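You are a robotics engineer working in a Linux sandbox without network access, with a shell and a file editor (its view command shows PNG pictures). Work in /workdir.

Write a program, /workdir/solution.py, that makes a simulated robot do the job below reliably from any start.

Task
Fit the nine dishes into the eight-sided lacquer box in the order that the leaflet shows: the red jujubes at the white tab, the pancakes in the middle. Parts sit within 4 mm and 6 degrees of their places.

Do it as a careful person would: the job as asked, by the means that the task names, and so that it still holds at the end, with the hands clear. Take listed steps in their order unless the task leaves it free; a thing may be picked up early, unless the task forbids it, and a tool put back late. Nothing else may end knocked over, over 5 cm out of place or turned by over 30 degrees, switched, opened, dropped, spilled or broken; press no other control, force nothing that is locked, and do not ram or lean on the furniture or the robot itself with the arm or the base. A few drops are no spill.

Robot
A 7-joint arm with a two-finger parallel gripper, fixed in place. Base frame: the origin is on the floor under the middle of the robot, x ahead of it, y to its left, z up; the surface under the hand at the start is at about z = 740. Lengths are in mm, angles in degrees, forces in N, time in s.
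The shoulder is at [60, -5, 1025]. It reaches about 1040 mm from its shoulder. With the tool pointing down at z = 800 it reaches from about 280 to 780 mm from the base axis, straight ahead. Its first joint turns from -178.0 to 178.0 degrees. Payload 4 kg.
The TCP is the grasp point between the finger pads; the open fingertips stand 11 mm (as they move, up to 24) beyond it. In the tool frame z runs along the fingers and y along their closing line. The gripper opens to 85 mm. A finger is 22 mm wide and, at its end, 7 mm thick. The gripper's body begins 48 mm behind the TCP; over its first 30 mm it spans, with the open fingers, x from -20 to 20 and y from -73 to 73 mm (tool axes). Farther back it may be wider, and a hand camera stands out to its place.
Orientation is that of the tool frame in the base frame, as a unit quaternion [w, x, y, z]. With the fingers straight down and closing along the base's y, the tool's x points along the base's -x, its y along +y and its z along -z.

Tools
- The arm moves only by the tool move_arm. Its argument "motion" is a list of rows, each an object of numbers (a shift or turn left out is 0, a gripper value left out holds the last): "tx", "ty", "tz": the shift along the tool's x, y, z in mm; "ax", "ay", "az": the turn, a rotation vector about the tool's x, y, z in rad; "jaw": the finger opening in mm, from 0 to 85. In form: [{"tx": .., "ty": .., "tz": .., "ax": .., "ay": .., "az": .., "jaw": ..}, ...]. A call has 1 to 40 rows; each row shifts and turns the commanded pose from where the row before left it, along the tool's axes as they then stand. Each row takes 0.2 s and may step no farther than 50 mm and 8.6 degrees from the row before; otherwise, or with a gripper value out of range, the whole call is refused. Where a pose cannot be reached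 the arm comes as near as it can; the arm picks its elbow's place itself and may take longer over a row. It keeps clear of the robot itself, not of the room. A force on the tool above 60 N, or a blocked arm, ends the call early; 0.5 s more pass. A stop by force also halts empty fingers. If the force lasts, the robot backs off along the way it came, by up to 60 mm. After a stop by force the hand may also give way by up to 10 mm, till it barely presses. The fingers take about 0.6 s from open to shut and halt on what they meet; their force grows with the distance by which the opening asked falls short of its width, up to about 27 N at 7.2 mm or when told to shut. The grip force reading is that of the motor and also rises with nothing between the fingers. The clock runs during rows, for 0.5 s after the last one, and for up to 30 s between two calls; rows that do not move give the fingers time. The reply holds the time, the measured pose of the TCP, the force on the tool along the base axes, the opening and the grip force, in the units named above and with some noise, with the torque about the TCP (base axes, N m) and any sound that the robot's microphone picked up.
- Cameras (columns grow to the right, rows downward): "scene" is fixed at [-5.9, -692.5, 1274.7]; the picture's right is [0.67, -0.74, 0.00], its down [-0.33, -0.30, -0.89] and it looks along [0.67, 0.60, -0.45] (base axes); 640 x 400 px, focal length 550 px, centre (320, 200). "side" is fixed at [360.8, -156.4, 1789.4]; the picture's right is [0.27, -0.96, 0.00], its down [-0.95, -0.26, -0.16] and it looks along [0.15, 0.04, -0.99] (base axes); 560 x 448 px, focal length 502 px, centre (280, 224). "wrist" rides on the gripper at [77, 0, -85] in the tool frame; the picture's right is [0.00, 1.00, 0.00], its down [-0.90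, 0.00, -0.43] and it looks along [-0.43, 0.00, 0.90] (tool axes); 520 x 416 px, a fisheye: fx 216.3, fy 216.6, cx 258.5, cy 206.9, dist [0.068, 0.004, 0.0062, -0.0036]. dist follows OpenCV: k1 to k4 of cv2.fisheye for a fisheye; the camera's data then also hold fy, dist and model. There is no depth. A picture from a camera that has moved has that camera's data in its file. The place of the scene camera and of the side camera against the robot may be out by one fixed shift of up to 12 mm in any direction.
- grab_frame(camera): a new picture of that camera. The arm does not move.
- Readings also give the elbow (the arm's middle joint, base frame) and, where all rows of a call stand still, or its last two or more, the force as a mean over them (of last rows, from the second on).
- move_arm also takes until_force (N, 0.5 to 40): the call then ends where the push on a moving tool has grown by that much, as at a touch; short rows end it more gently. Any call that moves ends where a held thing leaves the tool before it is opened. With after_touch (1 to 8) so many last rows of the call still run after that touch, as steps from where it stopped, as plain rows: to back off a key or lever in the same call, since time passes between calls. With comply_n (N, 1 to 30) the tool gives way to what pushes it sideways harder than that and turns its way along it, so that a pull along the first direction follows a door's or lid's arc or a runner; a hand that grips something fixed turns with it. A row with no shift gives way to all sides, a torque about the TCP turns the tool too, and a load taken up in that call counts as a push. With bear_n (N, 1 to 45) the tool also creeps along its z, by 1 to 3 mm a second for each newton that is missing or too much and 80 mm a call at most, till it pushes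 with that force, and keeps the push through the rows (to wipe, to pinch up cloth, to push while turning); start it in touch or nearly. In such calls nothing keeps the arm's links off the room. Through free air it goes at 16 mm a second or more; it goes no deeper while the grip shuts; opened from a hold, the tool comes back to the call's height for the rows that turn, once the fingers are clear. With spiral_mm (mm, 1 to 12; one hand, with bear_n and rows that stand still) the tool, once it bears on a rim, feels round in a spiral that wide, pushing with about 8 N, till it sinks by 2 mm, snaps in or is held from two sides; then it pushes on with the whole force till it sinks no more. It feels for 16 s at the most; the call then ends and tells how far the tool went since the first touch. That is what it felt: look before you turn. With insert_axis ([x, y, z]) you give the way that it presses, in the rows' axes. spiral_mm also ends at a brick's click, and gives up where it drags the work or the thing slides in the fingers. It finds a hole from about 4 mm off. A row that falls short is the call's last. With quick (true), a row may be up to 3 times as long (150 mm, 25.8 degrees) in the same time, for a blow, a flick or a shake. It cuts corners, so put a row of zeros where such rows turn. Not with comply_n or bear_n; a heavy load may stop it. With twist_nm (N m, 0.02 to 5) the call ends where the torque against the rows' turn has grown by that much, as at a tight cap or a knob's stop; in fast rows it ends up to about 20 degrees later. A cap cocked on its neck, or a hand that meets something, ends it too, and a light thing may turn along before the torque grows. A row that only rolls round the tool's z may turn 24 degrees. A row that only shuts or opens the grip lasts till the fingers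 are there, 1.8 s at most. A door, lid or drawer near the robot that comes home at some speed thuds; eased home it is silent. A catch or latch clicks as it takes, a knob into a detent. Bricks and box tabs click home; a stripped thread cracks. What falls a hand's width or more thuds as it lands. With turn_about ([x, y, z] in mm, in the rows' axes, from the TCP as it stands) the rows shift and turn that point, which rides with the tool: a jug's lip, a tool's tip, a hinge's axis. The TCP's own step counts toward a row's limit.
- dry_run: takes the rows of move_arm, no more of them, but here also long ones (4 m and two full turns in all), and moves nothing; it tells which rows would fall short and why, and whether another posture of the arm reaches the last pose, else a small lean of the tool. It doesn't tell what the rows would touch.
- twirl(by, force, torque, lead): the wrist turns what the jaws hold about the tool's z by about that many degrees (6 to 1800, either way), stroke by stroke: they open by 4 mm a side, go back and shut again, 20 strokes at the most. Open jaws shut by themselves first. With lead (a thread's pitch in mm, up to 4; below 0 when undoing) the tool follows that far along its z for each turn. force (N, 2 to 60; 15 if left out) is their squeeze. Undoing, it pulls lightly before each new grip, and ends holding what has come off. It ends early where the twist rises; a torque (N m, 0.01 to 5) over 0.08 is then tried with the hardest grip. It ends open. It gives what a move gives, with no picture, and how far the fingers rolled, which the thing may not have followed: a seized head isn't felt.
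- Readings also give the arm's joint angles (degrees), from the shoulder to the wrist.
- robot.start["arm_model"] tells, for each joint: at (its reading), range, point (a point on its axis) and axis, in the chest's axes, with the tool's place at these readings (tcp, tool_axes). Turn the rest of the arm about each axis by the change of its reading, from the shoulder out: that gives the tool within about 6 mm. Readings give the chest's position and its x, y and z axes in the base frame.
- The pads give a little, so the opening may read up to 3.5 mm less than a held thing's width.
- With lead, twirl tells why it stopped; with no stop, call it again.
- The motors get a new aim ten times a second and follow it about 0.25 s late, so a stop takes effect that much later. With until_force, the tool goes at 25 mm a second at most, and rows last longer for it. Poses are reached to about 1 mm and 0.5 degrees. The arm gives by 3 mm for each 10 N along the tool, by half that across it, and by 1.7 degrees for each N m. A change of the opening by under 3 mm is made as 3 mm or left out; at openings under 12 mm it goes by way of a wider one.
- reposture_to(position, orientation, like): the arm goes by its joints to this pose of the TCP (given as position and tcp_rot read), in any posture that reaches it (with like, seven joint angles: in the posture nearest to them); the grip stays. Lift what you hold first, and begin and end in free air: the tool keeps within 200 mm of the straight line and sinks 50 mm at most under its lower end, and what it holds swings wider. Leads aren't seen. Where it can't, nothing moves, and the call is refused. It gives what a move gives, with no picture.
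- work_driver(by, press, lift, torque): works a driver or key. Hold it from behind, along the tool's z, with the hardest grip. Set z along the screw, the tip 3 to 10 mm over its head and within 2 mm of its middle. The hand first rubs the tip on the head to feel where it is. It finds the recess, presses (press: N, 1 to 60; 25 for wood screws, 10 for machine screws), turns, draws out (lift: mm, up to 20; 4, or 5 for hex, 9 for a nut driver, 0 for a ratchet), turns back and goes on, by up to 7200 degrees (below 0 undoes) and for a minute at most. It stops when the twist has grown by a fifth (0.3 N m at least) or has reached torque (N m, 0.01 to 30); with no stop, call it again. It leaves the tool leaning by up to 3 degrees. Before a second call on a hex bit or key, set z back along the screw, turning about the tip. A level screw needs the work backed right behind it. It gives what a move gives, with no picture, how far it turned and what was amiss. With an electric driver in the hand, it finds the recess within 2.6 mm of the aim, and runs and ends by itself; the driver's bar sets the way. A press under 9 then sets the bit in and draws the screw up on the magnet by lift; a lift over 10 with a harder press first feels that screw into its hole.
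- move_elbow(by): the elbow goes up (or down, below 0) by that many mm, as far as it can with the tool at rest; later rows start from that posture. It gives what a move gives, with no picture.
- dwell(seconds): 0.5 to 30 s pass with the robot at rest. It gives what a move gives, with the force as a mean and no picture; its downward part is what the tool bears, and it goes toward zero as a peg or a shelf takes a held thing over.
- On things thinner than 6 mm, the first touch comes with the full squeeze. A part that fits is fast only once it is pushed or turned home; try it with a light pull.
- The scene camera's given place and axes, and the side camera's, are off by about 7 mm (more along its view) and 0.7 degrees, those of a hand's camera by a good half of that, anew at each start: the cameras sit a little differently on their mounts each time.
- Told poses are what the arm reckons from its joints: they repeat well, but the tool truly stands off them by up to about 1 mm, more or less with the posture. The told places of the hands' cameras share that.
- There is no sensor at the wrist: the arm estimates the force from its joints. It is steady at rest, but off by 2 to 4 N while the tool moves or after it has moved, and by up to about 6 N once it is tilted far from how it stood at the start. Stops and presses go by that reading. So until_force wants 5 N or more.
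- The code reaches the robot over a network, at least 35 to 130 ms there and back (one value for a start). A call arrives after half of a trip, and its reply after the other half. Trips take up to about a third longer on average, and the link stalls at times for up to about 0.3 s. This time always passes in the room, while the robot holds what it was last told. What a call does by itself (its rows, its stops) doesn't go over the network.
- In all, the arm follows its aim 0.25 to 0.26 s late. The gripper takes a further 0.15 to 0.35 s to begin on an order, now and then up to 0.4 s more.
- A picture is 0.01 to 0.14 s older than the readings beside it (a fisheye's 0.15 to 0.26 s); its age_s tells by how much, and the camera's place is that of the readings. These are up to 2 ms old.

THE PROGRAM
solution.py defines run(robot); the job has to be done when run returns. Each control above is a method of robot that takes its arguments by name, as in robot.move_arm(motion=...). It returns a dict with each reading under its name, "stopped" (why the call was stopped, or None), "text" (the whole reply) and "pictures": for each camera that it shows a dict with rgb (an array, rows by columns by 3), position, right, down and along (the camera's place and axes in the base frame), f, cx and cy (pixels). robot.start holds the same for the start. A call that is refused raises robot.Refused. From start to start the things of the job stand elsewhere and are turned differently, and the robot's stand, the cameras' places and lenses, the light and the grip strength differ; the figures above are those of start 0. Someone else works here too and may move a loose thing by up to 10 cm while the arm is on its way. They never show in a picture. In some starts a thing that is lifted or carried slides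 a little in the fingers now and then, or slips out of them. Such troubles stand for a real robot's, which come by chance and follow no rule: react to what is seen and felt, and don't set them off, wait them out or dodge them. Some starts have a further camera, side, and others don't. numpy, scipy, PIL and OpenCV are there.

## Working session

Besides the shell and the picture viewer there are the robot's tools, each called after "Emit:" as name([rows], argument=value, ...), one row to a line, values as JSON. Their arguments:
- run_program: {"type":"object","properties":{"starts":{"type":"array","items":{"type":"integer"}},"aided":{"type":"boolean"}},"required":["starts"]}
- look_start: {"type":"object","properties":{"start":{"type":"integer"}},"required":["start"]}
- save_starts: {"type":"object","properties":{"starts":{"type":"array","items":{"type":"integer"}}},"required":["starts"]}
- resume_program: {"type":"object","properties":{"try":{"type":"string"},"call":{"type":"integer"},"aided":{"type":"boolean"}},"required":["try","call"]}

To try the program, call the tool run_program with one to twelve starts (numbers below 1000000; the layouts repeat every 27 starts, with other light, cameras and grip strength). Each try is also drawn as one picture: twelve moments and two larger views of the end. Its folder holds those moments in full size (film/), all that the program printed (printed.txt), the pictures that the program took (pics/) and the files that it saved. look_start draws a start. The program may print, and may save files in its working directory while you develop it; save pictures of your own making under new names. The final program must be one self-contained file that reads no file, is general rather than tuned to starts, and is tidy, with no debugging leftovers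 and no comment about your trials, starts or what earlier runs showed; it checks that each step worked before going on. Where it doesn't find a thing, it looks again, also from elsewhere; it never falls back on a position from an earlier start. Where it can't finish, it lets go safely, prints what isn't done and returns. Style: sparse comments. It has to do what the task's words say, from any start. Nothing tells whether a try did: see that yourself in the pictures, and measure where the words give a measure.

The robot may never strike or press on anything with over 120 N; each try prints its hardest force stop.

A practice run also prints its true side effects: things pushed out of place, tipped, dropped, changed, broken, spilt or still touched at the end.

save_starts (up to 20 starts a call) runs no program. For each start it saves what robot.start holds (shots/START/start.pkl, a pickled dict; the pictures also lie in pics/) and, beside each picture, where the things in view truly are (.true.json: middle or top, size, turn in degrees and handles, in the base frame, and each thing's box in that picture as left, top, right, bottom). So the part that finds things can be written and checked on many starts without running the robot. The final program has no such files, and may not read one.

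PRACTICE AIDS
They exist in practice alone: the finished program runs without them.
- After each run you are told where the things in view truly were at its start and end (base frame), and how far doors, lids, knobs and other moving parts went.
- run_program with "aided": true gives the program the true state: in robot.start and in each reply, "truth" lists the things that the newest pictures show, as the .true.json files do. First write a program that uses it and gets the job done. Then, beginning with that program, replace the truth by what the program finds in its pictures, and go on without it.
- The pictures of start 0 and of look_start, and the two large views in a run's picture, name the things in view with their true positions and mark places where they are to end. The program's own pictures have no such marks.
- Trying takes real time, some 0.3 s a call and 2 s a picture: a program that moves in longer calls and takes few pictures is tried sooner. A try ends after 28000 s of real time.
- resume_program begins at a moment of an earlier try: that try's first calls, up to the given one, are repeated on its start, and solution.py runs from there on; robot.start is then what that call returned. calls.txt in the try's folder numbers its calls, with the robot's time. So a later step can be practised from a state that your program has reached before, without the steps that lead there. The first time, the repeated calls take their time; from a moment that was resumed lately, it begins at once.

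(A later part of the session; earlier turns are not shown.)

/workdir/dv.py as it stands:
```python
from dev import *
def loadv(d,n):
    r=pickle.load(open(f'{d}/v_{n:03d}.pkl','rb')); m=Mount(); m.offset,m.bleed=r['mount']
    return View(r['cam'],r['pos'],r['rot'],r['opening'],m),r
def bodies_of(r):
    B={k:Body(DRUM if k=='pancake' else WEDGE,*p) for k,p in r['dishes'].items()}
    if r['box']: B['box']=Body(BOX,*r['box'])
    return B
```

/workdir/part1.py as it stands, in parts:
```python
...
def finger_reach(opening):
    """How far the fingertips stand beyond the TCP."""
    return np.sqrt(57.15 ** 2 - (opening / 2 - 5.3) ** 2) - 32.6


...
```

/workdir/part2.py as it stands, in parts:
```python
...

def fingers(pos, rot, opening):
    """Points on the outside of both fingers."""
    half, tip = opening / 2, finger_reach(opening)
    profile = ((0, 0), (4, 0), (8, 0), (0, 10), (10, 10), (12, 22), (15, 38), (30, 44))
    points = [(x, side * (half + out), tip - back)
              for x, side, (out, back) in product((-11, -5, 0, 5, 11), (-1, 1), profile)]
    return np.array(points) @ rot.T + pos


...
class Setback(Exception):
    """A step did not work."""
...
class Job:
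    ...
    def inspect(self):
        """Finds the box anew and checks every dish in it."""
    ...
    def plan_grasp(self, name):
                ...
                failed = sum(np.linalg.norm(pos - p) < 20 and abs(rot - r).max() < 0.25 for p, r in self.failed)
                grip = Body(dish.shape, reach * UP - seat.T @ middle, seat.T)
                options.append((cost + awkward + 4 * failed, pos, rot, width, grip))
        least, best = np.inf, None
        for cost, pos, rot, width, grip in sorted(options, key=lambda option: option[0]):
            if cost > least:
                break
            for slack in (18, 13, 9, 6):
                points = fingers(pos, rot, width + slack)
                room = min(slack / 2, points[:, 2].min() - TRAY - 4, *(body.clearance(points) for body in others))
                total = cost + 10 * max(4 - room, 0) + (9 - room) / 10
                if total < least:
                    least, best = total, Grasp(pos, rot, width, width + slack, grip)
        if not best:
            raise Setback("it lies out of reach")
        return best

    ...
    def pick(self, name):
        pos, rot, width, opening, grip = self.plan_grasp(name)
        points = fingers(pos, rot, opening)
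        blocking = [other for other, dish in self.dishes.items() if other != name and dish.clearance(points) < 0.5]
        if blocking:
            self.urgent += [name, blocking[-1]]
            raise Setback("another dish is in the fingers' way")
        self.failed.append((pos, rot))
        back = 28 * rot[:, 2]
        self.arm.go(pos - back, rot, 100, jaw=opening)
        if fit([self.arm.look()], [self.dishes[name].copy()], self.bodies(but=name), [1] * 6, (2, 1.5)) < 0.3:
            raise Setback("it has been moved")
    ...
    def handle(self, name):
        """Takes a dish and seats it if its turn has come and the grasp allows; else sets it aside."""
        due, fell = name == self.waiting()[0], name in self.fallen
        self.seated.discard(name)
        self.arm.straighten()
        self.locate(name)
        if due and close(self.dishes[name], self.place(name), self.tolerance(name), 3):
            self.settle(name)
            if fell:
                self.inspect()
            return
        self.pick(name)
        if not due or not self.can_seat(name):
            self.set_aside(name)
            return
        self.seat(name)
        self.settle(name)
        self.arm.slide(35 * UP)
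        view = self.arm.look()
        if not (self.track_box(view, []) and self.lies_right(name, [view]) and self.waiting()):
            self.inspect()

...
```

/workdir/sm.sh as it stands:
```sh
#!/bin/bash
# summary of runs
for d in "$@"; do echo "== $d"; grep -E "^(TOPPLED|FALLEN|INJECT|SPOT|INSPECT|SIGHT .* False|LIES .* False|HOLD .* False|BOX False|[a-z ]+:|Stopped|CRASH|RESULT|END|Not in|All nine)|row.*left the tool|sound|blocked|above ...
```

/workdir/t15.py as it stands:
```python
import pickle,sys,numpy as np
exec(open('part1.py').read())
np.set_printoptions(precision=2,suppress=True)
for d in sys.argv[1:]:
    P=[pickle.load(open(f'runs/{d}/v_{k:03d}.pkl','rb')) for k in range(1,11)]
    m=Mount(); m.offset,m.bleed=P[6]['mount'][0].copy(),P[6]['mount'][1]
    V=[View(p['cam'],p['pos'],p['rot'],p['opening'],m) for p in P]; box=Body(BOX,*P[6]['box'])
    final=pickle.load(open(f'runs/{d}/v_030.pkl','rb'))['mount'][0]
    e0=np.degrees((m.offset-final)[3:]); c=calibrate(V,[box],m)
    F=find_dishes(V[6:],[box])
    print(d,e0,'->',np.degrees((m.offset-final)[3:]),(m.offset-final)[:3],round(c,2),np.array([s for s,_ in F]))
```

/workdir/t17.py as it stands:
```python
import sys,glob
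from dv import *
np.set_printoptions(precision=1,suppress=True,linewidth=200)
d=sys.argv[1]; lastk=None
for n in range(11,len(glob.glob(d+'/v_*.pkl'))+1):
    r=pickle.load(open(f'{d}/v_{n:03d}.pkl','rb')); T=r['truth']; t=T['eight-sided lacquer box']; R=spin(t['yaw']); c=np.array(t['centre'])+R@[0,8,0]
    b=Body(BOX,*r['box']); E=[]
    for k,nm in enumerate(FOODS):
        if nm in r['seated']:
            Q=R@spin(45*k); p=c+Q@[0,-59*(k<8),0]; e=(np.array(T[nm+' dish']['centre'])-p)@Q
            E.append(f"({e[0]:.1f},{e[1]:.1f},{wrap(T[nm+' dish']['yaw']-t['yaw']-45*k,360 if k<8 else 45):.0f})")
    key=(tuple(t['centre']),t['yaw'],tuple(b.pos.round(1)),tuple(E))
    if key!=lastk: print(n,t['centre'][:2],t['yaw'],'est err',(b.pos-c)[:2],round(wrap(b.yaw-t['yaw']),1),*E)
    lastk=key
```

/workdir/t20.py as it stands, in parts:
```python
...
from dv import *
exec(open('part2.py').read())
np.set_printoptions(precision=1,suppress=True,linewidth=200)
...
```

Emit:
run_program(starts=[135,136,139,142], aided=true)

```text
start 135: the program ran to its end; ended at 535 s after 383 calls; force stops 0; side effects: none; picture: runs/030_start135/film.png
truly, at the start (base frame, mm): eight-sided lacquer box middle [630.0, -43.0, 753.0], turned -90.0 degrees; jujube dish middle [690.0, -238.0, 760.0], turned -169.0 degrees; chestnut dish middle [672.0, 139.0, 760.0], turned -128.0 degrees; sesame sweet dish middle [536.0, 146.0, 760.0], turned -13.0 degrees; pine nut dish middle [530.0, -242.0, 760.0], turned 71.0 degrees; ginkgo nut dish middle [709.0, 231.0, 760.0], turned -92.0 degrees; persimmon dish middle [534.0, -411.0, 760.0], turned -99.0 degrees; walnut dish middle [668.0, -421.0, 760.0], turned -142.0 degrees; rice puff dish middle [542.0, 262.0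, 760.0], turned 77.0 degrees; pancake dish middle [612.0, -325.0, 767.0], turned -79.0 degrees; cream feast tray middle [607.0, 200.0, 746.0], turned -93.0 degrees
truly, at the end (base frame, mm): eight-sided lacquer box middle [640.0, -47.0, 753.0], turned -94.0 degrees; jujube dish middle [589.0, -43.0, 768.0], turned -94.0 degrees; chestnut dish middle [603.0, -86.0, 768.0], turned -49.0 degrees; sesame sweet dish middle [643.0, -106.0, 768.0], turned -4.0 degrees; pine nut dish middle [684.0, -93.0, 768.0], turned 41.0 degrees; ginkgo nut dish middle [705.0, -54.0, 768.0], turned 86.0 degrees; persimmon dish middle [693.0, -12.0, 768.0], turned 131.0 degrees; walnut dish middle [654.0, 10.0, 768.0], turned 176.0 degrees; rice puff dish middle [608.0, -4.0, 768.0], turned -139.0 degrees; pancake dish middle [648.0, -48.0, 775.0], turned -49.0 degrees; platter leaflet middle [872.0, -50.0, 873.0], turned -89.0 degrees; cream feast tray middle [607.0, 200.0, 746.0], turned -93.0 degrees; grey feast tray middle [612.0, -325.0, 746.0], turned -89.0 degrees
1.3  1.2  0.3] 0.0 tilt 0.0
     col [5.1, 0.11, 0.25]
LIES pine nut True
INSPECT 9
   mv t532 [599.   20.  920.    2.1  -0.2  -0.1] err[ 0.3  0.4  0.7 -0.   0.   0. ] F[-0.1 -0.5 -1. ] w85.1 j[25 78 13]  
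All nine dishes are in the box.
   mv t534 [593.6 -43.  916.   -4.6   0.   -0. ] err[-0.4 -0.1 -1.   0.2  0.2 -0.1] F[0.6 0.3 0.6] w85.1 j[26 80 14]  
   look 117
   mv t535 [593.2 -43.1 916.   -4.4   0.2  -0.1] err[ 0.1  0.4  0.   0.  -0.  -0.1] F[ 0.6  0.2 -0.3] w85.1 j[26 80 14]  
RESULT OK [3.2 0.  0. ] [0.5 0.5 1.  2.8 3.  3.2 2.3 1.6 0.4]
END 534.9 117
                                                                                                                                                                                                                                                                                                                                                                                                                                                                                                                                                                                                                                                                                                                                                                                                                                                                                                                                                                                                                                                                                                                                                                                                                                                                                                                                                                                                                                                                                                                                                                                                                                                                                                                                                                                                                                                                                                                                                                                                           .

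start 136: the program ran to its end; ended at 663 s after 437 calls; force stops 0; side effects: none; picture: runs/030_start136/film.png
truly, at the start (base frame, mm): eight-sided lacquer box middle [626.0, 117.0, 753.0], turned -89.0 degrees; jujube dish middle [660.0, -66.0, 760.0], turned -167.0 degrees; chestnut dish middle [668.0, 297.0, 760.0], turned -125.0 degrees; sesame sweet dish middle [532.0, 297.0, 760.0], turned -10.0 degrees; pine nut dish middle [501.0, -76.0, 760.0], turned 73.0 degrees; ginkgo nut dish middle [685.0, 429.0, 760.0], turned 6.0 degrees; persimmon dish middle [511.0, -246.0, 760.0], turned -97.0 degrees; walnut dish middle [677.0, -264.0, 760.0], turned -101.0 degrees; rice puff dish middle [532.0, 413.0, 760.0], turned 80.0 degrees; pancake dish middle [586.0, -156.0, 767.0], turned -77.0 degrees; cream feast tray middle [600.0, 355.0, 746.0], turned -90.0 degrees
truly, at the end (base frame, mm): eight-sided lacquer box middle [611.0, 115.0, 753.0], turned -88.0 degrees; jujube dish middle [559.0, 112.0, 768.0], turned -88.0 degrees; chestnut dish middle [577.0, 72.0, 768.0], turned -43.0 degrees; sesame sweet dish middle [620.0, 55.0, 768.0], turned 2.0 degrees; pine nut dish middle [661.0, 74.0, 768.0], turned 47.0 degrees; ginkgo nut dish middle [677.0, 117.0, 768.0], turned 90.0 degrees; persimmon dish middle [397.0, 293.0, 756.0], turned 170.0 degrees; walnut dish middle [616.0, 174.0, 768.0], turned -179.0 degrees; rice puff dish middle [575.0, 154.0, 768.0], turned -135.0 degrees; pancake dish middle [619.0, 113.0, 775.0], turned -43.0 degrees; platter leaflet middle [874.0, 79.0, 873.0], turned -89.0 degrees; cream feast tray middle [600.0, 355.0, 746.0], turned -90.0 degrees; grey feast tray middle [586.0, -156.0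, 746.0], turned -87.0 degrees
2  98]  
Stopped: the persimmon dish would not go in
   mv t656 [399.9 292.3 920.  169.7   0.3   0.9] err[ 0.2 -0.1 -0.7  0.   0.   0. ] F[-1.8 -0.3  1.9] w74.9 j[-48  96 104]  
Not in the box: persimmon, walnut
   mv t662 [584.2 104.9 916.   11.3   0.   -0. ] err[-0.6 -0.1  0.9 -0.2  0.   0. ] F[-0.4  0.6  1.1] w84.6 j[-4 79 -2]  
   look 131
   mv t663 [583.6 104.8 917.9  11.1   0.   -0. ] err[-0.1 -0.1 -0.3  0.1  0.   0. ] F[-1.   0.6  1. ] w84.6 j[-4 79 -2]  
RESULT FAIL [295.  33.   0.] [  1.6   1.8   1.7   1.5   1.  295.    1.    1.7   2.3]
END 663.3 131
                                                                                                                                                                                                                                                                                                                                                                                                                                                                                                                                                                                                                                                                                                                                                                                                                                                                                                                                                                                                                                                                                                                                                                                                                                                                                                                                                                                                                                                                                                                                                                                                                                                                                                                                                                                                                                                                          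                                                                                                                                 .

start 139: the program ran to its end; ended at 393 s after 275 calls; force stops 0; side effects: none; picture: runs/030_start139/film.png
truly, at the start (base frame, mm): eight-sided lacquer box middle [518.0, -441.0, 753.0], turned -143.0 degrees; jujube dish middle [389.0, -604.0, 760.0], turned 155.0 degrees; chestnut dish middle [682.0, -333.0, 760.0], turned -170.0 degrees; sesame sweet dish middle [586.0, -237.0, 760.0], turned -55.0 degrees; pine nut dish middle [258.0, -512.0, 760.0], turned 35.0 degrees; ginkgo nut dish middle [768.0, -280.0, 760.0], turned -38.0 degrees; persimmon dish middle [161.0, -652.0, 760.0], turned -135.0 degrees; walnut dish middle [329.0, -709.0, 760.0], turned -127.0 degrees; rice puff dish middle [668.0, -155.0, 760.0], turned 35.0 degrees; pancake dish middle [275.0, -628.0, 767.0], turned -115.0 degrees
truly, at the end (base frame, mm): eight-sided lacquer box middle [520.0, -444.0, 753.0], turned -144.0 degrees; jujube dish middle [491.0, -402.0, 768.0], turned -145.0 degrees; chestnut dish middle [466.0, -442.0, 768.0], turned -99.0 degrees; sesame sweet dish middle [477.0, -485.0, 768.0], turned -55.0 degrees; pine nut dish middle [514.0, -509.0, 768.0], turned -10.0 degrees; ginkgo nut dish middle [557.0, -499.0, 768.0], turned 35.0 degrees; persimmon dish middle [581.0, -463.0, 768.0], turned 80.0 degrees; walnut dish middle [573.0, -420.0, 768.0], turned 126.0 degrees; rice puff dish middle [535.0, -392.0, 768.0], turned 170.0 degrees; pancake dish middle [524.0, -451.0, 775.0], turned -100.0 degrees; platter leaflet middle [693.0, -608.0, 873.0], turned -135.0 degrees; cream feast tray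 middle [675.0, -244.0, 746.0], turned -135.0 degrees; grey feast tray middle [275.0, -628.0, 746.0], turned -125.0 degrees
y80.0 t0.0
SIGHT persimmon True [ 581.9 -463.6  752. ] y80.0 t0.0
   mv t390 [ 603.9 -452.7  920.   -32.2   -5.     3.2] err[-0.8  0.3 -0.3  0.   0.   0. ] F[-1.5  0.8  1.2] w85.1 j[ 7 10  7]  
All nine dishes are in the box.
   mv t392 [ 485.3 -413.4  916.   -44.2    0.    -0. ] err[ 0.5  0.4  0.5  0.3  0.  -0.3] F[-0.3  0.9  1.1] w85.1 j[ 6 64  3]  
   look 79
   mv t393 [ 485.8 -413.   917.5  -43.9    0.    -0.3] err[ 0.1 -0.8  0.   0.   0.   0.1] F[0.  0.4 0.3] w85.1 j[ 6 64  3]  
RESULT FAIL [4.2 1.  0. ] [1.2 0.9 0.2 1.5 2.5 3.8 4.2 1.1 0.9]
END 393.0 79
                                                                                                                                                                                                                                                                                                                                                                                                                                                                                                                                                                                                                                                                                                                                                                                                                                                                                                                                                                                                                                                                                                                                                                                                                                                                                                                                                                                                                                                                                                                                                                                                                                                                                                                                                                             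                                                                                                                                                                                                                              .

start 142: the program ran to its end; ended at 639 s after 401 calls; force stops 0; side effects: none; picture: runs/030_start142/film.png
truly, at the start (base frame, mm): eight-sided lacquer box middle [517.0, -413.0, 753.0], turned -135.0 degrees; jujube dish middle [421.0, -596.0, 760.0], turned 150.0 degrees; chestnut dish middle [682.0, -333.0, 760.0], turned -170.0 degrees; sesame sweet dish middle [586.0, -237.0, 760.0], turned -55.0 degrees; pine nut dish middle [298.0, -494.0, 760.0], turned 30.0 degrees; ginkgo nut dish middle [757.0, -240.0, 760.0], turned -115.0 degrees; persimmon dish middle [189.0, -625.0, 760.0], turned -140.0 degrees; walnut dish middle [273.0, -707.0, 760.0], turned -118.0 degrees; rice puff dish middle [668.0, -155.0, 760.0], turned 35.0 degrees; pancake dish middle [305.0, -610.0, 767.0], turned -120.0 degrees; grey feast tray middle [305.0, -610.0, 746.0], turned -130.0 degrees
truly, at the end (base frame, mm): eight-sided lacquer box middle [484.0, -397.0, 753.0], turned -136.0 degrees; jujube dish middle [448.0, -361.0, 768.0], turned -136.0 degrees; chestnut dish middle [430.0, -401.0, 768.0], turned -91.0 degrees; sesame sweet dish middle [446.0, -442.0, 768.0], turned -46.0 degrees; pine nut dish middle [486.0, -461.0, 768.0], turned -2.0 degrees; ginkgo nut dish middle [527.0, -446.0, 768.0], turned 42.0 degrees; persimmon dish middle [540.0, -404.0, 768.0], turned 88.0 degrees; walnut dish middle [529.0, -361.0, 768.0], turned 133.0 degrees; rice puff dish middle [488.0, -344.0, 768.0], turned 178.0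 degrees; pancake dish middle [412.0, -185.0, 763.0], turned -90.0 degrees; cream feast tray middle [675.0, -244.0, 746.0], turned -135.0 degrees; platter leaflet middle [718.0, -584.0, 873.0], turned -136.0 degrees; grey feast tray middle [305.0, -610.0, 746.0], turned -130.0 degrees
persimmon dish would not go in
   mv t635 [ 544.1 -412.9  920.   -94.3    0.2    6.2] err[-0.9 -0.1 -0.4 -0.   0.   0. ] F[ 0.2 -1.2 -0.7] w84.1 j[ 14  40 -51]  
Not in the box: persimmon, pancake
   mv t637 [ 480.6 -384.6  916.   -42.4    0.    -0. ] err[ 0.7  0.1  0.4 -0.3  0.   0.1] F[-0.3 -1.1 -1.2] w84.1 j[-1 70  0]  
   look 122
   mv t638 [ 481.3 -384.5  917.4  -42.7    0.     0.1] err[ 0.1  0.1 -0.2  0.   0.   0. ] F[-0.3 -1.4 -1.2] w84.1 j[-1 70  0]  
RESULT FAIL [231.5   2.    0. ] [  0.9   0.9   2.1   2.6   3.6   8.6   3.1   2.6 231.5]
END 638.5 122
                                                                                                                                                                                                                                                                                                                                                                                                                                                                                                                                                                                                                                                                                                                                                                                                                                                                                                                                                                                                                                                                                                                                                                                                                                                                                                                                                                                                                                                                                                                                                                                                           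                                                                                                                                                                                                                                                                                                                                                                                                .
```

```bash
cd /workdir && N=70 W=150 ./sm.sh runs/030_start136 runs/030_start142 runs/030_start139 runs/030_start135
```

```text
== runs/030_start136
SPOT [399.3 375.1 744. ] y6.3 t0.0
   mv t228 [ 512.  -246.6  818.6   83.    -0.2   -0.3] err[ 0.4  0.  -0.4  0.1  0.  -0. ] F[ 0.2 -0.7  1.3] w45.2 j[ 18  91 125]  stopped in row 6: th
persimmon: it slipped out
FALLEN persimmon 49 8 s 0.77 [ 515.8 -245.9  760.2] y-99 t5 true ([514.0, -244.0, 760.0], -99.0, 0)
LIES persimmon False
INSPECT 8
persimmon: the grip missed
persimmon: another dish is in the fingers' way
walnut: the fingers did not get round it
SPOT [395.  209.8 744. ] y138.9 t0.0
   mv t452 [403.4 225.1 832.9  26.4   0.3  -0.5] err[201.3  51.   -0.4   0.3  -2.   -5.5] F[-0.4 -0.1  0.6] w32.0 j[-4 72 -7]  stopped in row 6: the h
persimmon: it slipped out
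FALLEN persimmon 91 10 s 0.92 [652.6 265.5 764.5] y170 t10 true ([651.0, 266.0, 764.0], 170.0, 11)
SPOT [398.9 292.2 744. ] y169.1 t0.0
SPOT [398.9 292.2 744. ] y169.3 t0.0
SPOT [398.9 292.2 744. ] y168.5 t0.0
SPOT [398.9 292.2 744. ] y168.5 t0.0
SPOT [398.9 292.2 744. ] y168.3 t0.0
SPOT [398.9 292.2 744. ] y168.2 t0.0
   mv t612 [399.8 291.6 814.  -11.7   0.5  -0. ] err[ 0.4  0.7 -0.3  0.  -0.4 -0.1] F[-0.1  0.7  0.7] w0.0 j[  3 104 -50]  stopped in row 5: the held 
persimmon: it slipped out
FALLEN persimmon 123 10 s 0.90 [402.8 294.3 756.2] y170 t1 true ([401.0, 295.0, 756.0], 170.0, 0)
SPOT [398.9 292.2 744. ] y169.6 t0.0
Stopped: the persimmon dish would not go in
Not in the box: persimmon, walnut
RESULT FAIL [295.  33.   0.] [  1.6   1.8   1.7   1.5   1.  295.    1.    1.7   2.3]
END 663.3 131
== runs/030_start142
   mv t150 [ 297.4 -492.4  818.9   30.6   -0.4   -0.3] err[ 0.2 -0.1 -0.2  0.   0.   0. ] F[-0.8 -1.6 -1.2] w45.2 j[-16  83  84]  stopped in row 6: th
pine nut: it slipped out
FALLEN pine nut 33 8 s 0.96 [ 296.5 -489.5  760.1] y31 t0 true ([297.0, -490.0, 760.0], 31.0, 0)
LIES persimmon False
INSPECT 8
persimmon: the grip missed
SIGHT persimmon False [ 577.8 -428.3  751.9] y87.5 t2.9
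persimmon: another dish is in the fingers' way
SPOT [ 411.5 -185.9  744. ] y-137.6 t0.0
persimmon: the grip missed
persimmon: the grip missed
persimmon: the grip missed
persimmon: the grip missed
persimmon: the grip missed
persimmon: the grip missed
persimmon: the grip missed
persimmon: the grip missed
persimmon: the fingers did not get round it
persimmon: the grip missed
Stopped: the persimmon dish would not go in
Not in the box: persimmon, pancake
RESULT FAIL [231.5   2.    0. ] [  0.9   0.9   2.1   2.6   3.6   8.6   3.1   2.6 231.5]
END 638.5 122
== runs/030_start139
SPOT [531.  -93.9 744. ] y-37.8 t0.0
LIES persimmon False
SPOT [ 267.9 -369.   744. ] y-126.6 t0.0
LIES persimmon False
INSPECT 8
All nine dishes are in the box.
RESULT FAIL [4.2 1.  0. ] [1.2 0.9 0.2 1.5 2.5 3.8 4.2 1.1 0.9]
END 393.0 79
== runs/030_start135
jujube: it has been moved
SIGHT jujube False [ 690.6 -236.9  744.4] y-168.9 t0.0
LIES ginkgo nut False
SPOT [ 401.9 -286.5  744. ] y-142.0 t0.0
SPOT [ 401.9 -286.5  744. ] y-142.6 t0.0
walnut: it does not go down into its place
SPOT [412.4  52.4 744. ] y176.8 t0.0
INSPECT 6
   mv t488 [648.6 -46.5 861.2  -4.   -0.1  -0.1] err[ -26.9 -150.1  -19.8  -19.     0.1    0.2] F[-0.6 -1.6 -0.6] w0.0 j[30 70 13]  stopped in row 6: 
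pancake: it slipped out
FALLEN pancake 105 6 s 0.90 [ 619.9 -219.   767.2] y16 t1 true ([619.0, -219.0, 767.0], -74.0, 0)
INSPECT 9
All nine dishes are in the box.
RESULT OK [3.2 0.  0. ] [0.5 0.5 1.  2.8 3.  3.2 2.3 1.6 0.4]
END 534.9 117
```

```bash
cd /workdir && python3 t17.py runs/030_start136 | cut -c1-190 | tail -42
```

```text
11 [626.0, 117.0] -89.0 est err [ 1.6 -0.4] 0.1
16 [626.0, 117.0] -89.0 est err [ 1.9 -0.4] 0.1 (0.1,-0.0,0)
17 [626.0, 117.0] -89.0 est err [ 1.6 -0.1] 0.1 (0.1,-0.0,0)
22 [626.0, 117.0] -89.0 est err [ 1.5 -0.6] 0.1 (0.1,-0.0,0) (0.5,-0.5,0)
23 [626.0, 117.0] -89.0 est err [ 0.7 -0.7] 0.1 (0.1,-0.0,0) (0.5,-0.5,0)
28 [626.0, 117.0] -89.0 est err [ 1.1 -0.4] 0.3 (0.1,-0.0,0) (0.5,-0.5,0) (1.0,-0.2,0)
29 [626.0, 117.0] -89.0 est err [ 1.1 -0.7] 0.2 (0.1,-0.0,0) (0.5,-0.5,0) (1.0,-0.2,0)
34 [626.0, 117.0] -89.0 est err [ 1.5 -0.6] 0.3 (0.1,-0.0,0) (0.5,-0.5,0) (1.0,-0.2,0) (1.0,0.2,0)
35 [626.0, 117.0] -89.0 est err [ 1.5 -0.2] 0.2 (0.1,-0.0,0) (0.5,-0.5,0) (1.0,-0.2,0) (1.0,0.2,0)
44 [627.0, 117.0] -89.0 est err [ 0.7 -0.2] 0.1 (-0.9,0.0,0) (-0.9,-0.5,0) (-0.0,-0.1,0) (-0.4,0.2,0) (-0.2,-0.0,0)
45 [627.0, 117.0] -89.0 est err [ 1.  -0.3] -0.2 (-0.9,0.0,0) (-0.9,-0.5,0) (-0.0,-0.1,0) (-0.4,0.2,0) (-0.2,-0.0,0)
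58 [627.0, 117.0] -89.0 est err [ 1.1 -0.1] -0.4 (-0.9,0.0,0) (-0.2,0.2,0) (-0.0,-0.1,0) (-1.1,-0.5,-1) (-2.2,1.0,-1) (-2.5,1.2,-1)
59 [627.0, 117.0] -89.0 est err [ 1.4 -0.8] -0.5 (-0.9,0.0,0) (-0.2,0.2,0) (-0.0,-0.1,0) (-1.1,-0.5,-1) (-2.2,1.0,-1) (-2.5,1.2,-1)
64 [629.0, 117.0] -90.0 est err [-0.3 -0.9] 0.3 (-0.0,0.0,0) (-0.0,-0.4,0) (0.0,-1.0,0) (-1.4,-0.4,0) (-3.0,1.0,0) (-3.5,1.7,0) (-3.0,2.0,0)
65 [629.0, 117.0] -90.0 est err [ 1.2 -1.2] -0.6 (-0.0,0.0,0) (-0.0,-0.4,0) (0.0,-1.0,0) (-1.4,-0.4,0) (-3.0,1.0,0) (-3.5,1.7,0) (-3.0,2.0,0)
70 [629.0, 117.0] -90.0 est err [ 0.5 -0.8] -0.4 (-0.0,0.0,0) (-0.0,-0.4,0) (0.0,-1.0,0) (-1.4,-0.4,0) (-3.0,1.0,0) (-2.8,1.0,0) (-3.0,2.0,0) (-1.4,-0.4,0)
71 [629.0, 117.0] -90.0 est err [ 1.2 -0.8] -0.1 (-0.0,0.0,0) (-0.0,-0.4,0) (0.0,-1.0,0) (-1.4,-0.4,0) (-3.0,1.0,0) (-2.8,1.0,0) (-3.0,2.0,0) (-1.4,-0.4,0)
76 [629.0, 117.0] -90.0 est err [ 0.9 -1.8] -0.2 (-0.0,0.0,0) (-0.0,-0.4,0) (0.0,-1.0,0) (-1.4,-0.4,0) (-3.0,1.0,0) (-2.8,1.0,0) (-3.0,2.0,0) (-1.4,-0.4,0) (1.0,0.0,0)
77 [629.0, 117.0] -90.0 est err [ 1.6 -1.3] -0.3 (-0.0,0.0,0) (-0.0,-0.4,0) (0.0,-1.0,0) (-1.4,-0.4,0) (-3.0,1.0,0) (-2.8,1.0,0) (-3.0,2.0,0) (-1.4,-0.4,0) (1.0,0.0,0)
79 [629.0, 117.0] -90.0 est err [ 1.2 -1.3] -0.1 (-0.0,0.0,0) (-0.0,-0.4,0) (0.0,-1.0,0) (-1.4,-0.4,0) (-3.0,1.0,0) (-3.0,2.0,0) (-1.4,-0.4,0) (1.0,0.0,0)
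82 [610.0, 115.0] -88.0 est err [20.2  0.4] -2.1 (0.2,-0.0,0) (-1.1,0.1,0) (-1.0,0.7,2) (-2.2,0.9,2) (-1.3,0.0,-1) (1.9,0.2,1) (1.0,-0.3,0) (0.2,-1.0,1)
84 [610.0, 115.0] -88.0 est err [20.2  0.4] -2.1 (0.2,-0.0,0) (-1.1,0.1,0) (-1.0,0.7,2) (-2.2,0.9,2) (-1.3,0.0,-1) (1.0,-0.3,0) (0.2,-1.0,1)
90 [611.0, 115.0] -88.0 est err [19.2  0.4] -2.1 (1.2,-1.1,0) (-1.2,-1.3,0) (-1.1,-1.3,0) (-1.5,0.1,0) (-0.3,1.0,-2) (1.7,0.4,-2) (2.3,-0.1,0)
```

```bash
cd /workdir && awk '/LIES persimmon False/{f=1} f' runs/030_start136/printed.txt | grep -vE "^     (fit|col|seek)" | cut -c1-190 | head -90
```

```text
LIES persimmon False
LIES walnut True
LIES pine nut True
LIES pancake True
LIES jujube True
LIES rice puff True
LIES sesame sweet True
LIES ginkgo nut True
LIES chestnut True
INSPECT 8
  plan persimmon [687.2 173.3 792.5] [22.4 -5.5 -2.3] tw 7 open 83
   mv t385 [657.9 244.3 882.2  22.4  -5.5  -2.3] err[-0.6  0.1  0.6  0.1  0.1 -0.3] F[-0.1 -0.4  1.1] w85.0 j[36 52 11]  
   look 79
   mv t387 [684.6 179.6 857.2  22.4  -5.5  -2.3] err[ 0.9 -0.4 -0.1  0.1 -0.2  0.2] F[0.6 0.  0.8] w85.0 j[36 52 18]  
   look 80
SIGHT persimmon True [681.4 155.  752. ] y135.4 t0.0
  plan persimmon [697.  162.  792.5] [67.9  2.3  5.6] tw 54 open 83
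   mv t390 [699.8 160.9 820.4  67.9   2.3   5.6] err[-0.3  0.7  0.4 -0.1  0.2 -0.3] F[-0.8 -1.7  0.8] w85.0 j[21 40 64]  
   look 81
   mv t392 [697.  162.  792.5  67.9   2.3   5.6] err[-0.  -0.2 -0.8 -0.1 -0.2  0.4] F[-0.4 -1.9  2.1] w85.0 j[20 42 64] feel 
   mv t393 [697.  162.  792.5  67.9   2.3   5.6] err[-0.  -0.3  0.5 -0.2  0.2 -0.3] F[-0.1 -0.9  1.2] w85.0 j[21 43 64]  
   jaws 0 5.5 34.3
   jaws 83 83.5 0.2
   mv t400 [708.3 160.  857.8  67.9   2.4   3.8] err[ -6.7  -0.6 -14.9   0.1  -0.    1.7] F[-0.9  0.1  1.7] w83.5 j[21 37 63]  
persimmon: the grip missed
  plan persimmon [697.  162.  792.5] [-112.1    2.3    5.6] tw 126 open 83
   mv t407 [ 638.5  185.8  882.2 -112.1    2.3    5.6] err[-0.7  0.8 -0.3 -0.1  0.2 -0.2] F[-0.6 -0.5  1.1] w83.5 j[  54   57 -105]  
   look 82
   mv t408 [ 703.3  159.5  857.2 -112.1    2.3    5.6] err[-0.1 -0.8 -0.5  0.1  0.   0.3] F[ 0.4 -0.6  0. ] w83.5 j[  50   35 -110]  
   look 83
SIGHT persimmon True [664.4 154.1 752. ] y137.3 t0.0
  plan persimmon [670.8 169.7 792.6] [24.8 -3.6 -1.7] tw 9 open 83
persimmon: another dish is in the fingers' way
   mv t415 [ 438.6   93.4 1025.    13.9    0.    -0. ] err[ 0.2  1.1 -0.5  0.1 -0.4  0.1] F[-0.5  0.3  1.3] w83.5 j[37 97 10]  
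  plan walnut [644.5 191.1 792.5] [-67.6  -2.3   5.5] tw 86 open 83
   mv t422 [586.  167.  882.2 -67.6  -2.3   5.5] err[ 0.4 -0.3 -0.4 -0.1  0.2 -0. ] F[-0.7  0.6  1. ] w83.5 j[ 16  70 -77]  
   look 84
   mv t423 [650.8 193.7 857.2 -67.6  -2.3   5.5] err[-0.8  0.  -0.2 -0.1 -0.2 -0. ] F[-0.8 -1.9  0.2] w83.9 j[ 16  50 -79]  
   look 85
SIGHT walnut True [627.2 173.7 752. ] y-177.3 t0.0
  plan walnut [620.2 189.3 792.5] [70.2 -2.  -5.6] tw 52 open 83
   mv t430 [617.5 190.3 820.4  70.2  -2.   -5.6] err[ 0.8 -0.4  0.1  0.1 -0.  -0. ] F[-0.4  0.   0.8] w83.5 j[-14  78  37]  
   look 86
   mv t432 [620.2 189.3 792.5  70.2  -2.   -5.6] err[-0.5  0.5  8.   0.1  0.   0.2] F[0.2 0.9 3.7] w83.9 j[-14  78  36] feel stopped in row 6: the force on the tool changed by as much as was
   mv t433 [616.9 190.8 828.3  70.3  -2.   -5.5] err[-0.5  0.1 -0.4  0.1 -0.  -0.2] F[ 0.5 -0.3  1.6] w83.5 j[-14  78  37]  
walnut: the fingers did not get round it
  plan persimmon [670.8 169.7 792.6] [24.8 -3.6 -1.7] tw 9 open 83
   mv t436 [616.4 190.9 840.   70.3  -2.   -5.7] err[ 0.2 -0.6  0.2 -0.1  0.2 -0. ] F[-0.1  0.6  1.4] w83.9 j[-15  77  37]  
   mv t438 [639.5 237.4 882.4  24.8  -3.6  -1.7] err[ 0.6  0.2 -0.8  0.  -0.3  0.1] F[-0.7 -1.3  1. ] w83.5 j[-4 57 -2]  
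   look 87
   mv t440 [668.9 173.8 857.4  24.8  -3.6  -1.7] err[-1.  -0.   0.2 -0.3  0.3 -0.2] F[0.6 0.2 0.3] w83.5 j[-4 58  3]  
   look 88
SIGHT persimmon True [663.6 160.6 752.1] y139.3 t5.8
  plan persimmon [665.6 174.9 793.6] [26.5 -2.9 -7.9] tw 10 open 83
   mv t442 [661.7 176.3 821.3  26.5  -2.9  -7.9] err[-0.  -0.1  0.3  0.1 -0.1  0.1] F[-0.5  0.6  1.1] w83.5 j[-3 71  2]  
   look 89
   mv t444 [665.6 174.9 793.6  26.5  -2.9  -7.9] err[-0.1 -0.6 -0.3  0.1 -0.3  0.2] F[0.9 0.6 1.7] w83.5 j[-3 71  2] feel 
   jaws 0 64.0 36.7
   mv t448 [666.9 175.1 837.2  26.4  -3.2  -8. ] err[-1.2 -0.4 -6.9 -0.   0.3  0.2] F[ 0.5 -0.7 -0.1] w64.0 j[-3 70  2]  
   look 90
HOLD persimmon True [-14.8  10.   45.2] 0.6 at [663.1 156.9 785.2] y138.9 t8.0
CAN persimmon False
SPOT [395.  209.8 744. ] y138.9 t0.0
   mv t450 [665.7 174.7 873.5  26.4  -2.9  -7.9] err[-0.1  0.1  0.1  0.   0.   0. ] F[ 0.2 -0.1  0.9] w64.0 j[-4 67  3]  
   mv t452 [403.4 225.1 832.9  26.4   0.3  -0.5] err[201.3  51.   -0.4   0.3  -2.   -5.5] F[-0.4 -0.1  0.6] w32.0 j[-4 72 -7]  stopped in row 6: the held thing left the tool; the commanded p
persimmon: it slipped out
   mv t454 [602.8 203.1 900.   20.5   0.   -0. ] err[-0.1 -0.  -0.1 -0.1 -0.1 -0. ] F[ 0.5 -0.3  1.7] w85.0 j[-5 69 -3]  
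   look 91
   mv t455 [527.7 178.2 900.   20.9   0.   -0. ] err[-0.  -0.6  0.   0.  -0.1  0.1] F[-0.8 -0.4  1.5] w85.0 j[-6 88 -3]  
   look 92
   mv t457 [491.9 252.9 900.   30.3   0.   -0. ] err[-0.3  0.8  0.7  0.   0.1  0. ] F[-0.1 -0.5  1. ] w85.0 j[-9 88 -4]  
   look 93
   mv t458 [558.4 295.8 900.   30.7   0.   -0. ] err[ 0.7 -0.3 -0.6  0.2  0.2  0.1] F[1.1 0.6 0.4] w85.0 j[-8 69 -4]  
   look 94
FALLEN persimmon 91 10 s 0.92 [652.6 265.5 764.5] y170 t10 true ([651.0, 266.0, 764.0], 170.0, 11)
  plan persimmon [653.1 269.2 785. ] [-10.3 -10.2   1.4] tw 35 open 74
   mv t471 [642.1 211.9 873.9 -10.3 -10.2   1.4] err[-0.3  0.1  0.6  0.  -0.2  0. ] F[0.1 0.2 1.9] w74.1 j[  6  51 -34]  
   look 95
   mv t472 [654.7 280.7 848.9 -10.3 -10.2   1.4] err[ 0.   0.1  0.8  0.  -0.  -0.1] F[ 0.  -0.4  1.4] w74.5 j[  6  36 -38]  
   look 96
SIGHT persimmon True [651.5 262.7 749. ] y169.3 t10.2
  plan persimmon [653.  269.1 785.3] [-10.7  -9.9   2.4] tw 35 open 74
   mv t474 [654.2 273.9 812.8 -10.7  -9.9   2.4] err[ 0.2 -0.2 -0.2 -0.2  0.1  0.3] F[-0.6  0.   1. ] w74.5 j[  6  38 -38]  
   look 97
   mv t476 [653.  269.1 785.3 -10.7  -9.9   2.4] err[ 0.2 -0.3  0.  -0.2 -0.1 -0.2] F[ 0.7 -0.5  1.6] w74.1 j[  6  41 -39] feel 
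   jaws 0 56.2 37.1
   mv t480 [652.9 268.8 822.4 -10.8  -9.7   2.1] err[ 0.3  0.4 -0.5 -0.   0.   0. ] F[ 0.7 -0.5  0.4] w56.2 j[  6  40 -38]  
   look 98
HOLD persimmon True [-0.6  0.4 37. ] 0.4 at [651.2 262.6 785.6] y169.1 t10.0
CAN persimmon False
```

```bash
cd /workdir && awk '/LIES persimmon False/{f=1} f' runs/030_start142/printed.txt | grep -E "plan|jaws|SIGHT|:|feel" | cut -c1-170 | head -60
```

```text
  plan persimmon [ 596.8 -419.9  792.5] [-25.8  -5.4   2.6] tw 12 open 83
SIGHT persimmon True [ 577.8 -428.3  751.9] y87.5 t2.9
  plan persimmon [ 594.2 -434.4  792. ] [19.6  7.2  0.2] tw 59 open 83
   mv t385 [ 594.2 -434.4  792.    19.6    7.2    0.2] err[ 0.5  0.2 -0.  -0.1 -0.2  0. ] F[ 1.  -1.1 -0.3] w85.3 j[-6 25 60] feel 
   jaws 0 0.0 26.1
   jaws 83 83.2 0.2
persimmon: the grip missed
  plan persimmon [ 594.2 -434.4  792. ] [-160.4    7.2    0.2] tw 121 open 83
SIGHT persimmon False [ 577.8 -428.3  751.9] y87.5 t2.9
  plan persimmon [ 571.8 -427.2  776.5] [-135.2   -0.2   -0.9] tw 95 open 83
SIGHT persimmon True [ 575.2 -408.5  752. ] y-23.1 t0.0
  plan persimmon [ 574.1 -425.   792.6] [-135.6    1.4    1.4] tw 96 open 83
persimmon: another dish is in the fingers' way
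  plan pancake [ 521.2 -421.7  805.2] [-48.3   0.   -0. ] tw 6 open 77
SIGHT pancake True [ 510.4 -410.4  752. ] y-138.0 t0.0
  plan pancake [ 510.4 -410.4  805.2] [-48.   0.   0.] tw 6 open 77
   mv t435 [ 510.4 -410.4  805.2  -48.     0.     0. ] err[-0.7  0.1 -0.7 -0.1  0.2 -0.2] F[-0.8 -1.5  0. ] w77.1 j[ 7 67 -1] feel 
   jaws 0 60.0 32.4
   mv t448 [ 415.7 -190.3  783.6  -47.6    0.1    0.1] err[ 1.1  0.1 10.2 -0.   0.2 -0.1] F[ 0.2 -1.2  0. ] w59.7 j[  6 114 -13] feel stopped in row 18: the force on the 
   jaws 78 77.7 0.1
  plan persimmon [ 564.4 -420.7  786.6] [-90.6  -0.    0. ] tw 51 open 83
SIGHT persimmon True [ 573.9 -400.1  752. ] y-22.3 t0.0
  plan persimmon [ 563.2 -412.5  786.6] [-89.8   0.    0. ] tw 50 open 83
   mv t460 [ 563.2 -412.5  786.6  -89.8    0.     0. ] err[-0.5 -0.7 -0.7  0.2 -0.1 -0.2] F[ 0.3 -1.  -0.2] w83.5 j[ 18  56 -41] feel 
   jaws 0 56.0 32.2
   jaws 83 83.2 0.2
persimmon: the grip missed
  plan persimmon [ 563.2 -412.5  786.6] [90.2  0.   0. ] tw 130 open 83
SIGHT persimmon True [ 567.8 -399.8  752. ] y-20.3 t0.0
  plan persimmon [ 557.5 -412.5  786.6] [92.2  0.   0. ] tw 132 open 83
   mv t478 [ 557.5 -412.5  786.6   92.2    0.     0. ] err[-0.   0.4 -0.7  0.1  0.2  0.1] F[-0.8 -1.7 -0.5] w83.2 j[-20  56 122] feel 
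   jaws 0 56.3 32.8
   jaws 83 83.2 0.0
persimmon: the grip missed
  plan persimmon [ 557.6 -415.3  786.2] [-87.8  15.    0.6] tw 48 open 83
SIGHT persimmon True [ 564.  -401.9  752. ] y-22.1 t0.0
  plan persimmon [ 553.4 -417.1  786.2] [-89.6  15.    0.1] tw 49 open 83
   mv t496 [ 553.4 -417.1  786.2  -89.6   15.     0.1] err[ 0.1  0.2 -0.6 -0.1  0.2  0. ] F[-1.6 -1.6  0.3] w83.2 j[ 10  34 -40] feel 
   jaws 0 56.0 32.6
   jaws 83 83.2 0.0
persimmon: the grip missed
  plan persimmon [ 553.4 -411.6  786.2] [-89.6 -15.   -0.1] tw 50 open 78
SIGHT persimmon True [ 561.4 -400.7  752. ] y-22.9 t0.0
  plan persimmon [ 550.5 -415.7  786.2] [89.6 15.  -0.1] tw 130 open 78
   mv t514 [ 550.5 -415.7  786.2   89.6   15.    -0.1] err[-0.6 -0.1 -0.2  0.   0.  -0. ] F[-1.6 -0.9 -0.4] w78.0 j[-27  36 128] feel 
   jaws 0 56.0 32.7
   jaws 78 78.0 0.1
persimmon: the grip missed
  plan persimmon [ 550.6 -413.   786.6] [-90.4   0.   -0. ] tw 50 open 74
SIGHT persimmon True [ 560.  -401.3  752. ] y-22.7 t0.0
  plan persimmon [ 549.2 -413.7  786.6] [-90.2  -0.   -0. ] tw 50 open 74
   mv t532 [ 549.2 -413.7  786.6  -90.2   -0.    -0. ] err[ 0.3 -0.4 -0.3  0.  -0.3 -0.3] F[ 1.  -0.8 -0.3] w73.9 j[ 12  59 -43] feel 
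   jaws 0 56.0 32.2
   jaws 74 73.9 0.1
persimmon: the grip missed
  plan persimmon [ 549.2 -413.7  786.6] [89.8 -0.  -0. ] tw 130 open 74
SIGHT persimmon True [ 557.9 -402.8  752. ] y-24.7 t0.0
  plan persimmon [ 547.8 -414.8  786.5] [87.8  0.2  6. ] tw 128 open 74
   mv t549 [ 547.8 -414.8  786.5   87.8    0.2    6. ] err[ 0.1 -0.1  0.8  0.1 -0.  -0.1] F[-0.5 -0.9  0.1] w73.9 j[-25  49 115] feel 
   jaws 0 57.7 32.1
```

```bash
cd /workdir && python3 t17.py runs/030_start139 | cut -c1-190 | tail -14; awk '/LIES persimmon False/{n++} n>=1' runs/030_start139/printed.txt | grep -vE "^     (col)|   mv" | cut -c1-150 | tail -62
```

```text
44 [518.0, -442.0] -143.0 est err [0.3 0.5] 0.1 (-2.1,0.0,-1) (-0.1,-0.4,0) (0.3,0.2,0) (0.4,-0.1,0) (0.2,-0.8,0)
45 [518.0, -442.0] -143.0 est err [ 1.  -0.2] -0.4 (-2.1,0.0,-1) (-0.1,-0.4,0) (0.3,0.2,0) (0.4,-0.1,0) (0.2,-0.8,0)
50 [518.0, -442.0] -143.0 est err [ 1.1 -0.1] -0.4 (-2.1,0.0,-1) (-0.1,-0.4,0) (0.3,0.2,-1) (-0.6,-0.3,-1) (-1.4,0.4,-1)
51 [518.0, -442.0] -143.0 est err [ 1.1 -0.1] -0.4 (-2.1,0.0,-1) (-0.1,-0.4,0) (0.3,0.2,-1) (-1.6,-0.4,-1) (-2.1,1.0,-1)
52 [519.0, -443.0] -144.0 est err [0.2 0.3] 0.4 (-1.2,-0.0,0) (0.8,-0.3,0) (0.7,-0.5,0) (-0.4,-0.3,0) (-2.4,0.8,0) (-2.6,1.6,0)
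53 [519.0, -443.0] -144.0 est err [-0.  -0.6] -0.0 (-1.2,-0.0,0) (0.8,-0.3,0) (0.7,-0.5,0) (-0.4,-0.3,0) (-2.4,0.8,0) (-2.6,1.6,0)
62 [520.0, -444.0] -144.0 est err [-0.7 -0.1] -0.2 (-1.2,-0.0,-1) (0.8,-0.3,0) (-0.1,0.1,-1) (-1.4,-0.5,-1) (-3.2,1.3,-1) (-3.6,1.4,0) (-3.7,2.0,0)
63 [520.0, -444.0] -144.0 est err [ 0.2 -1.1] -0.9 (-1.2,-0.0,-1) (0.8,-0.3,0) (-0.1,0.1,-1) (-1.4,-0.5,-1) (-3.2,1.3,-1) (-3.6,1.4,0) (-3.7,2.0,0)
68 [520.0, -444.0] -144.0 est err [ 0.1 -0.2] -1.0 (-1.2,-0.0,-1) (0.8,-0.3,0) (-0.1,0.1,-1) (-1.4,-0.5,-1) (-3.2,1.3,-1) (-3.6,1.4,-1) (-2.9,1.4,0) (-1.0,-0.4,-1)
69 [520.0, -444.0] -144.0 est err [ 0.2 -0.6] -0.5 (-1.2,-0.0,-1) (0.8,-0.3,0) (-0.1,0.1,-1) (-1.4,-0.5,-1) (-3.2,1.3,-1) (-3.6,1.4,-1) (-2.9,1.4,0) (-1.0,-0.4,-1)
74 [520.0, -444.0] -144.0 est err [-0.6 -1.2] -0.5 (-1.2,-0.0,-1) (0.8,-0.3,0) (-0.1,0.1,-1) (-1.4,-0.5,-1) (-2.4,0.8,-1) (-3.6,1.4,-1) (-3.7,2.0,0) (-1.0,-0.4,-1) (0.9,0.0,-1)
75 [520.0, -444.0] -144.0 est err [-0.  -1.2] -0.5 (-1.2,-0.0,-1) (0.8,-0.3,0) (-0.1,0.1,-1) (-1.4,-0.5,-1) (-2.4,0.8,-1) (-3.6,1.4,-1) (-3.7,2.0,0) (-1.0,-0.4,-1) (0.9,0.0,-1)
77 [520.0, -444.0] -144.0 est err [ 0.  -1.2] -0.7 (-1.2,-0.0,-1) (0.8,-0.3,0) (-0.1,0.1,-1) (-1.4,-0.5,-1) (-2.4,0.8,-1) (-3.7,2.0,0) (-1.0,-0.4,-1) (0.9,0.0,-1)
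79 [520.0, -444.0] -144.0 est err [ 0.  -1.2] -0.7 (-1.2,-0.0,-1) (0.8,-0.3,0) (-0.1,0.1,-1) (-1.4,-0.5,-1) (-2.4,0.8,-1) (-3.6,1.4,-1) (-3.7,2.0,0) (-1.0,-0.4,-1) (0.9,0.0,-1)
HOLD pancake True [ 0.2  0.2 53.4] 0.3 at [ 525.4 -451.4  806.8] y35.2 t0.2
     fit 0.71 [ 523.9 -451.7  739.4] y-144.8 t0.0
     fit 0.97 [ 524.1 -451.7  739.4] y-144.5 t0.0
BOX True [ 524.1 -451.7  740. ] y-144.5 t0.0
   jaws 67 67.3 0.0
   look 74
     fit 0.68 [ 524.6 -451.7  739.7] y-144.8 t0.0
     fit 1.00 [ 524.7 -451.6  739.7] y-144.5 t0.0
BOX True [ 524.7 -451.6  740. ] y-144.5 t0.0
     fit 0.64 [ 524.8 -451.9  752.1] y-145.0 t0.0
     seek 0.72 d [-1.5  1.5 -0.1] 0.1 tilt 0.0
LIES pancake True
   look 75
   look 76
     fit 0.62 [ 523.8 -451.5  739.5] y-145.2 t0.0
     fit 0.78 [ 523.8 -451.4  739.5] y-144.7 t0.0
BOX True [ 523.8 -451.4  740. ] y-144.7 t0.0
     fit 0.66 [ 524.7 -451.8  740. ] y-144.9 t0.0
     fit 0.59 [ 524.7 -451.7  740. ] y-144.7 t0.0
BOX True [ 524.7 -451.7  740. ] y-144.7 t0.0
     fit 0.84 [ 581.1 -463.   752. ] y80.4 t0.0
     seek 0.81 d [-1.8  2.1  0. ] 0.1 tilt 0.0
LIES persimmon False
     fit 0.67 [ 491.  -402.8  752.2] y-144.8 t0.0
     seek 0.67 d [-0.9  0.2  0.2] -0.3 tilt 0.0
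LIES jujube True
     fit 0.88 [ 534.6 -392.9  751.9] y170.1 t0.0
     seek 0.88 d [ 0.1 -0.1 -0.1] -0.2 tilt 0.0
LIES rice puff True
     fit 0.86 [ 476.8 -486.3  751.9] y-54.9 t0.0
     seek 0.86 d [ 0.5  0.5 -0.1] -0.5 tilt 0.0
LIES sesame sweet True
     fit 0.58 [ 557.6 -500.4  752.1] y35.3 t0.0
     seek 0.58 d [-1.8  0.8 -0. ] -0.5 tilt 0.0
LIES ginkgo nut True
     fit 0.75 [ 466.1 -442.2  752.1] y-99.3 t0.0
     seek 0.75 d [0.4 0.1 0.1] 0.4 tilt 0.0
LIES chestnut True
     fit 0.70 [ 573.3 -419.5  751.6] y125.4 t0.0
     seek 0.76 d [-2.1  1.5 -0.1] 0.8 tilt 0.0
LIES walnut True
     fit 0.83 [ 524.2 -451.7  752. ] y-145.0 t0.0
     seek 0.83 d [ 0.5 -0.2  0.1] -1.0 tilt 0.0
LIES pancake True
     fit 0.74 [ 513.7 -510.   752.1] y-9.6 t0.0
     seek 0.72 d [-1.2  0.2  0. ] 0.0 tilt 0.0
LIES pine nut True
INSPECT 8
  plan persimmon [ 600.1 -458.2  792.5] [-32.2  -5.1   3.2] tw 8 open 83
   look 77
   look 78
     seek 0.75 d [-1.3  1.5  1.2] -1.4 tilt 1.8
     fit 0.58 [ 581.7 -462.7  753.2] y78.9 t1.8
     fit 0.88 [ 581.7 -462.7  753.2] y79.0 t1.8
     fit 0.72 [ 582.2 -463.7  753.3] y79.6 t0.0
     fit 0.72 [ 581.9 -463.6  752. ] y80.0 t0.0
SIGHT persimmon True [ 581.9 -463.6  752. ] y80.0 t0.0
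All nine dishes are in the box.
   look 79
RESULT FAIL [4.2 1.  0. ] [1.2 0.9 0.2 1.5 2.5 3.8 4.2 1.1 0.9]
END 393.0 79
                                                                                                                                                      
```

```bash
cd /workdir && python3 - <<'E'
s=open('part2.py').read()
s=s.replace('''def fingers(pos, rot, opening):
    """Points on the outside of both fingers."""
    half, tip = opening / 2, finger_reach(opening)
    profile = ((0, 0), (4, 0), (8, 0), (0, 10), (10, 10), (12, 22), (15, 38), (30, 44))
    points = [(x, side * (half + out), tip - back)
              for x, side, (out, back) in product((-11, -5, 0, 5, 11), (-1, 1), profile)]
''','''def fingers(pos, rot, *openings):
    """Points on the outside of both fingers at these openings."""
    profile = ((0, 0), (4, 0), (8, 0), (0, 10), (10, 10), (12, 22), (15, 38), (30, 44))
    points = [(x, side * (opening / 2 + out), finger_reach(opening) - back)
              for opening, x, side, (out, back) in product(openings, (-11, -5, 0, 5, 11), (-1, 1), profile)]
''')
s=s.replace("points = fingers(pos, rot, width + slack)\n","points = fingers(pos, rot, width + slack, width + 6)\n")
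s=s.replace("        points = fingers(pos, rot, opening)\n","        points = fingers(pos, rot, opening, width + 6)\n")
s=s.replace('''                self.inspect()
            return
        self.pick(name)
''','''                self.inspect()
            return
        if "pancake" in self.seated:
            self.urgent += [name, "pancake"]
            raise Setback("the pancakes have to come out first")
        self.pick(name)
''')
open('part2.py','w').write(s)
E
grep -n "def work" -A20 part2.py; python3 t15.py 2>&1 | tail -16
```

```text
580:    def work(self):
581-        self.prepare()
582-        tries, name = dict.fromkeys(FOODS, 0), None
583-        while self.waiting():
584-            if not self.grip:
585-                name = self.urgent.pop() if self.urgent else self.waiting()[0]
586-            tries[name] += 1
587-            if tries[name] > (15 if self.grip else 13):
588-                raise Setback(f"the {name} dish would not go in")
589-            try:
590-                if self.grip:
591-                    self.set_aside(name)
592-                    self.inspect()
593-                else:
594-                    self.handle(name)
595-            except Setback as setback:
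596-                print(f"{name}: {setback}")
597-
598-    def withdraw(self):
599-        if self.grip:
600-            self.arm.slide((TABLE - 5 - self.held().pos[2]) * UP, 15, feel=True)
```

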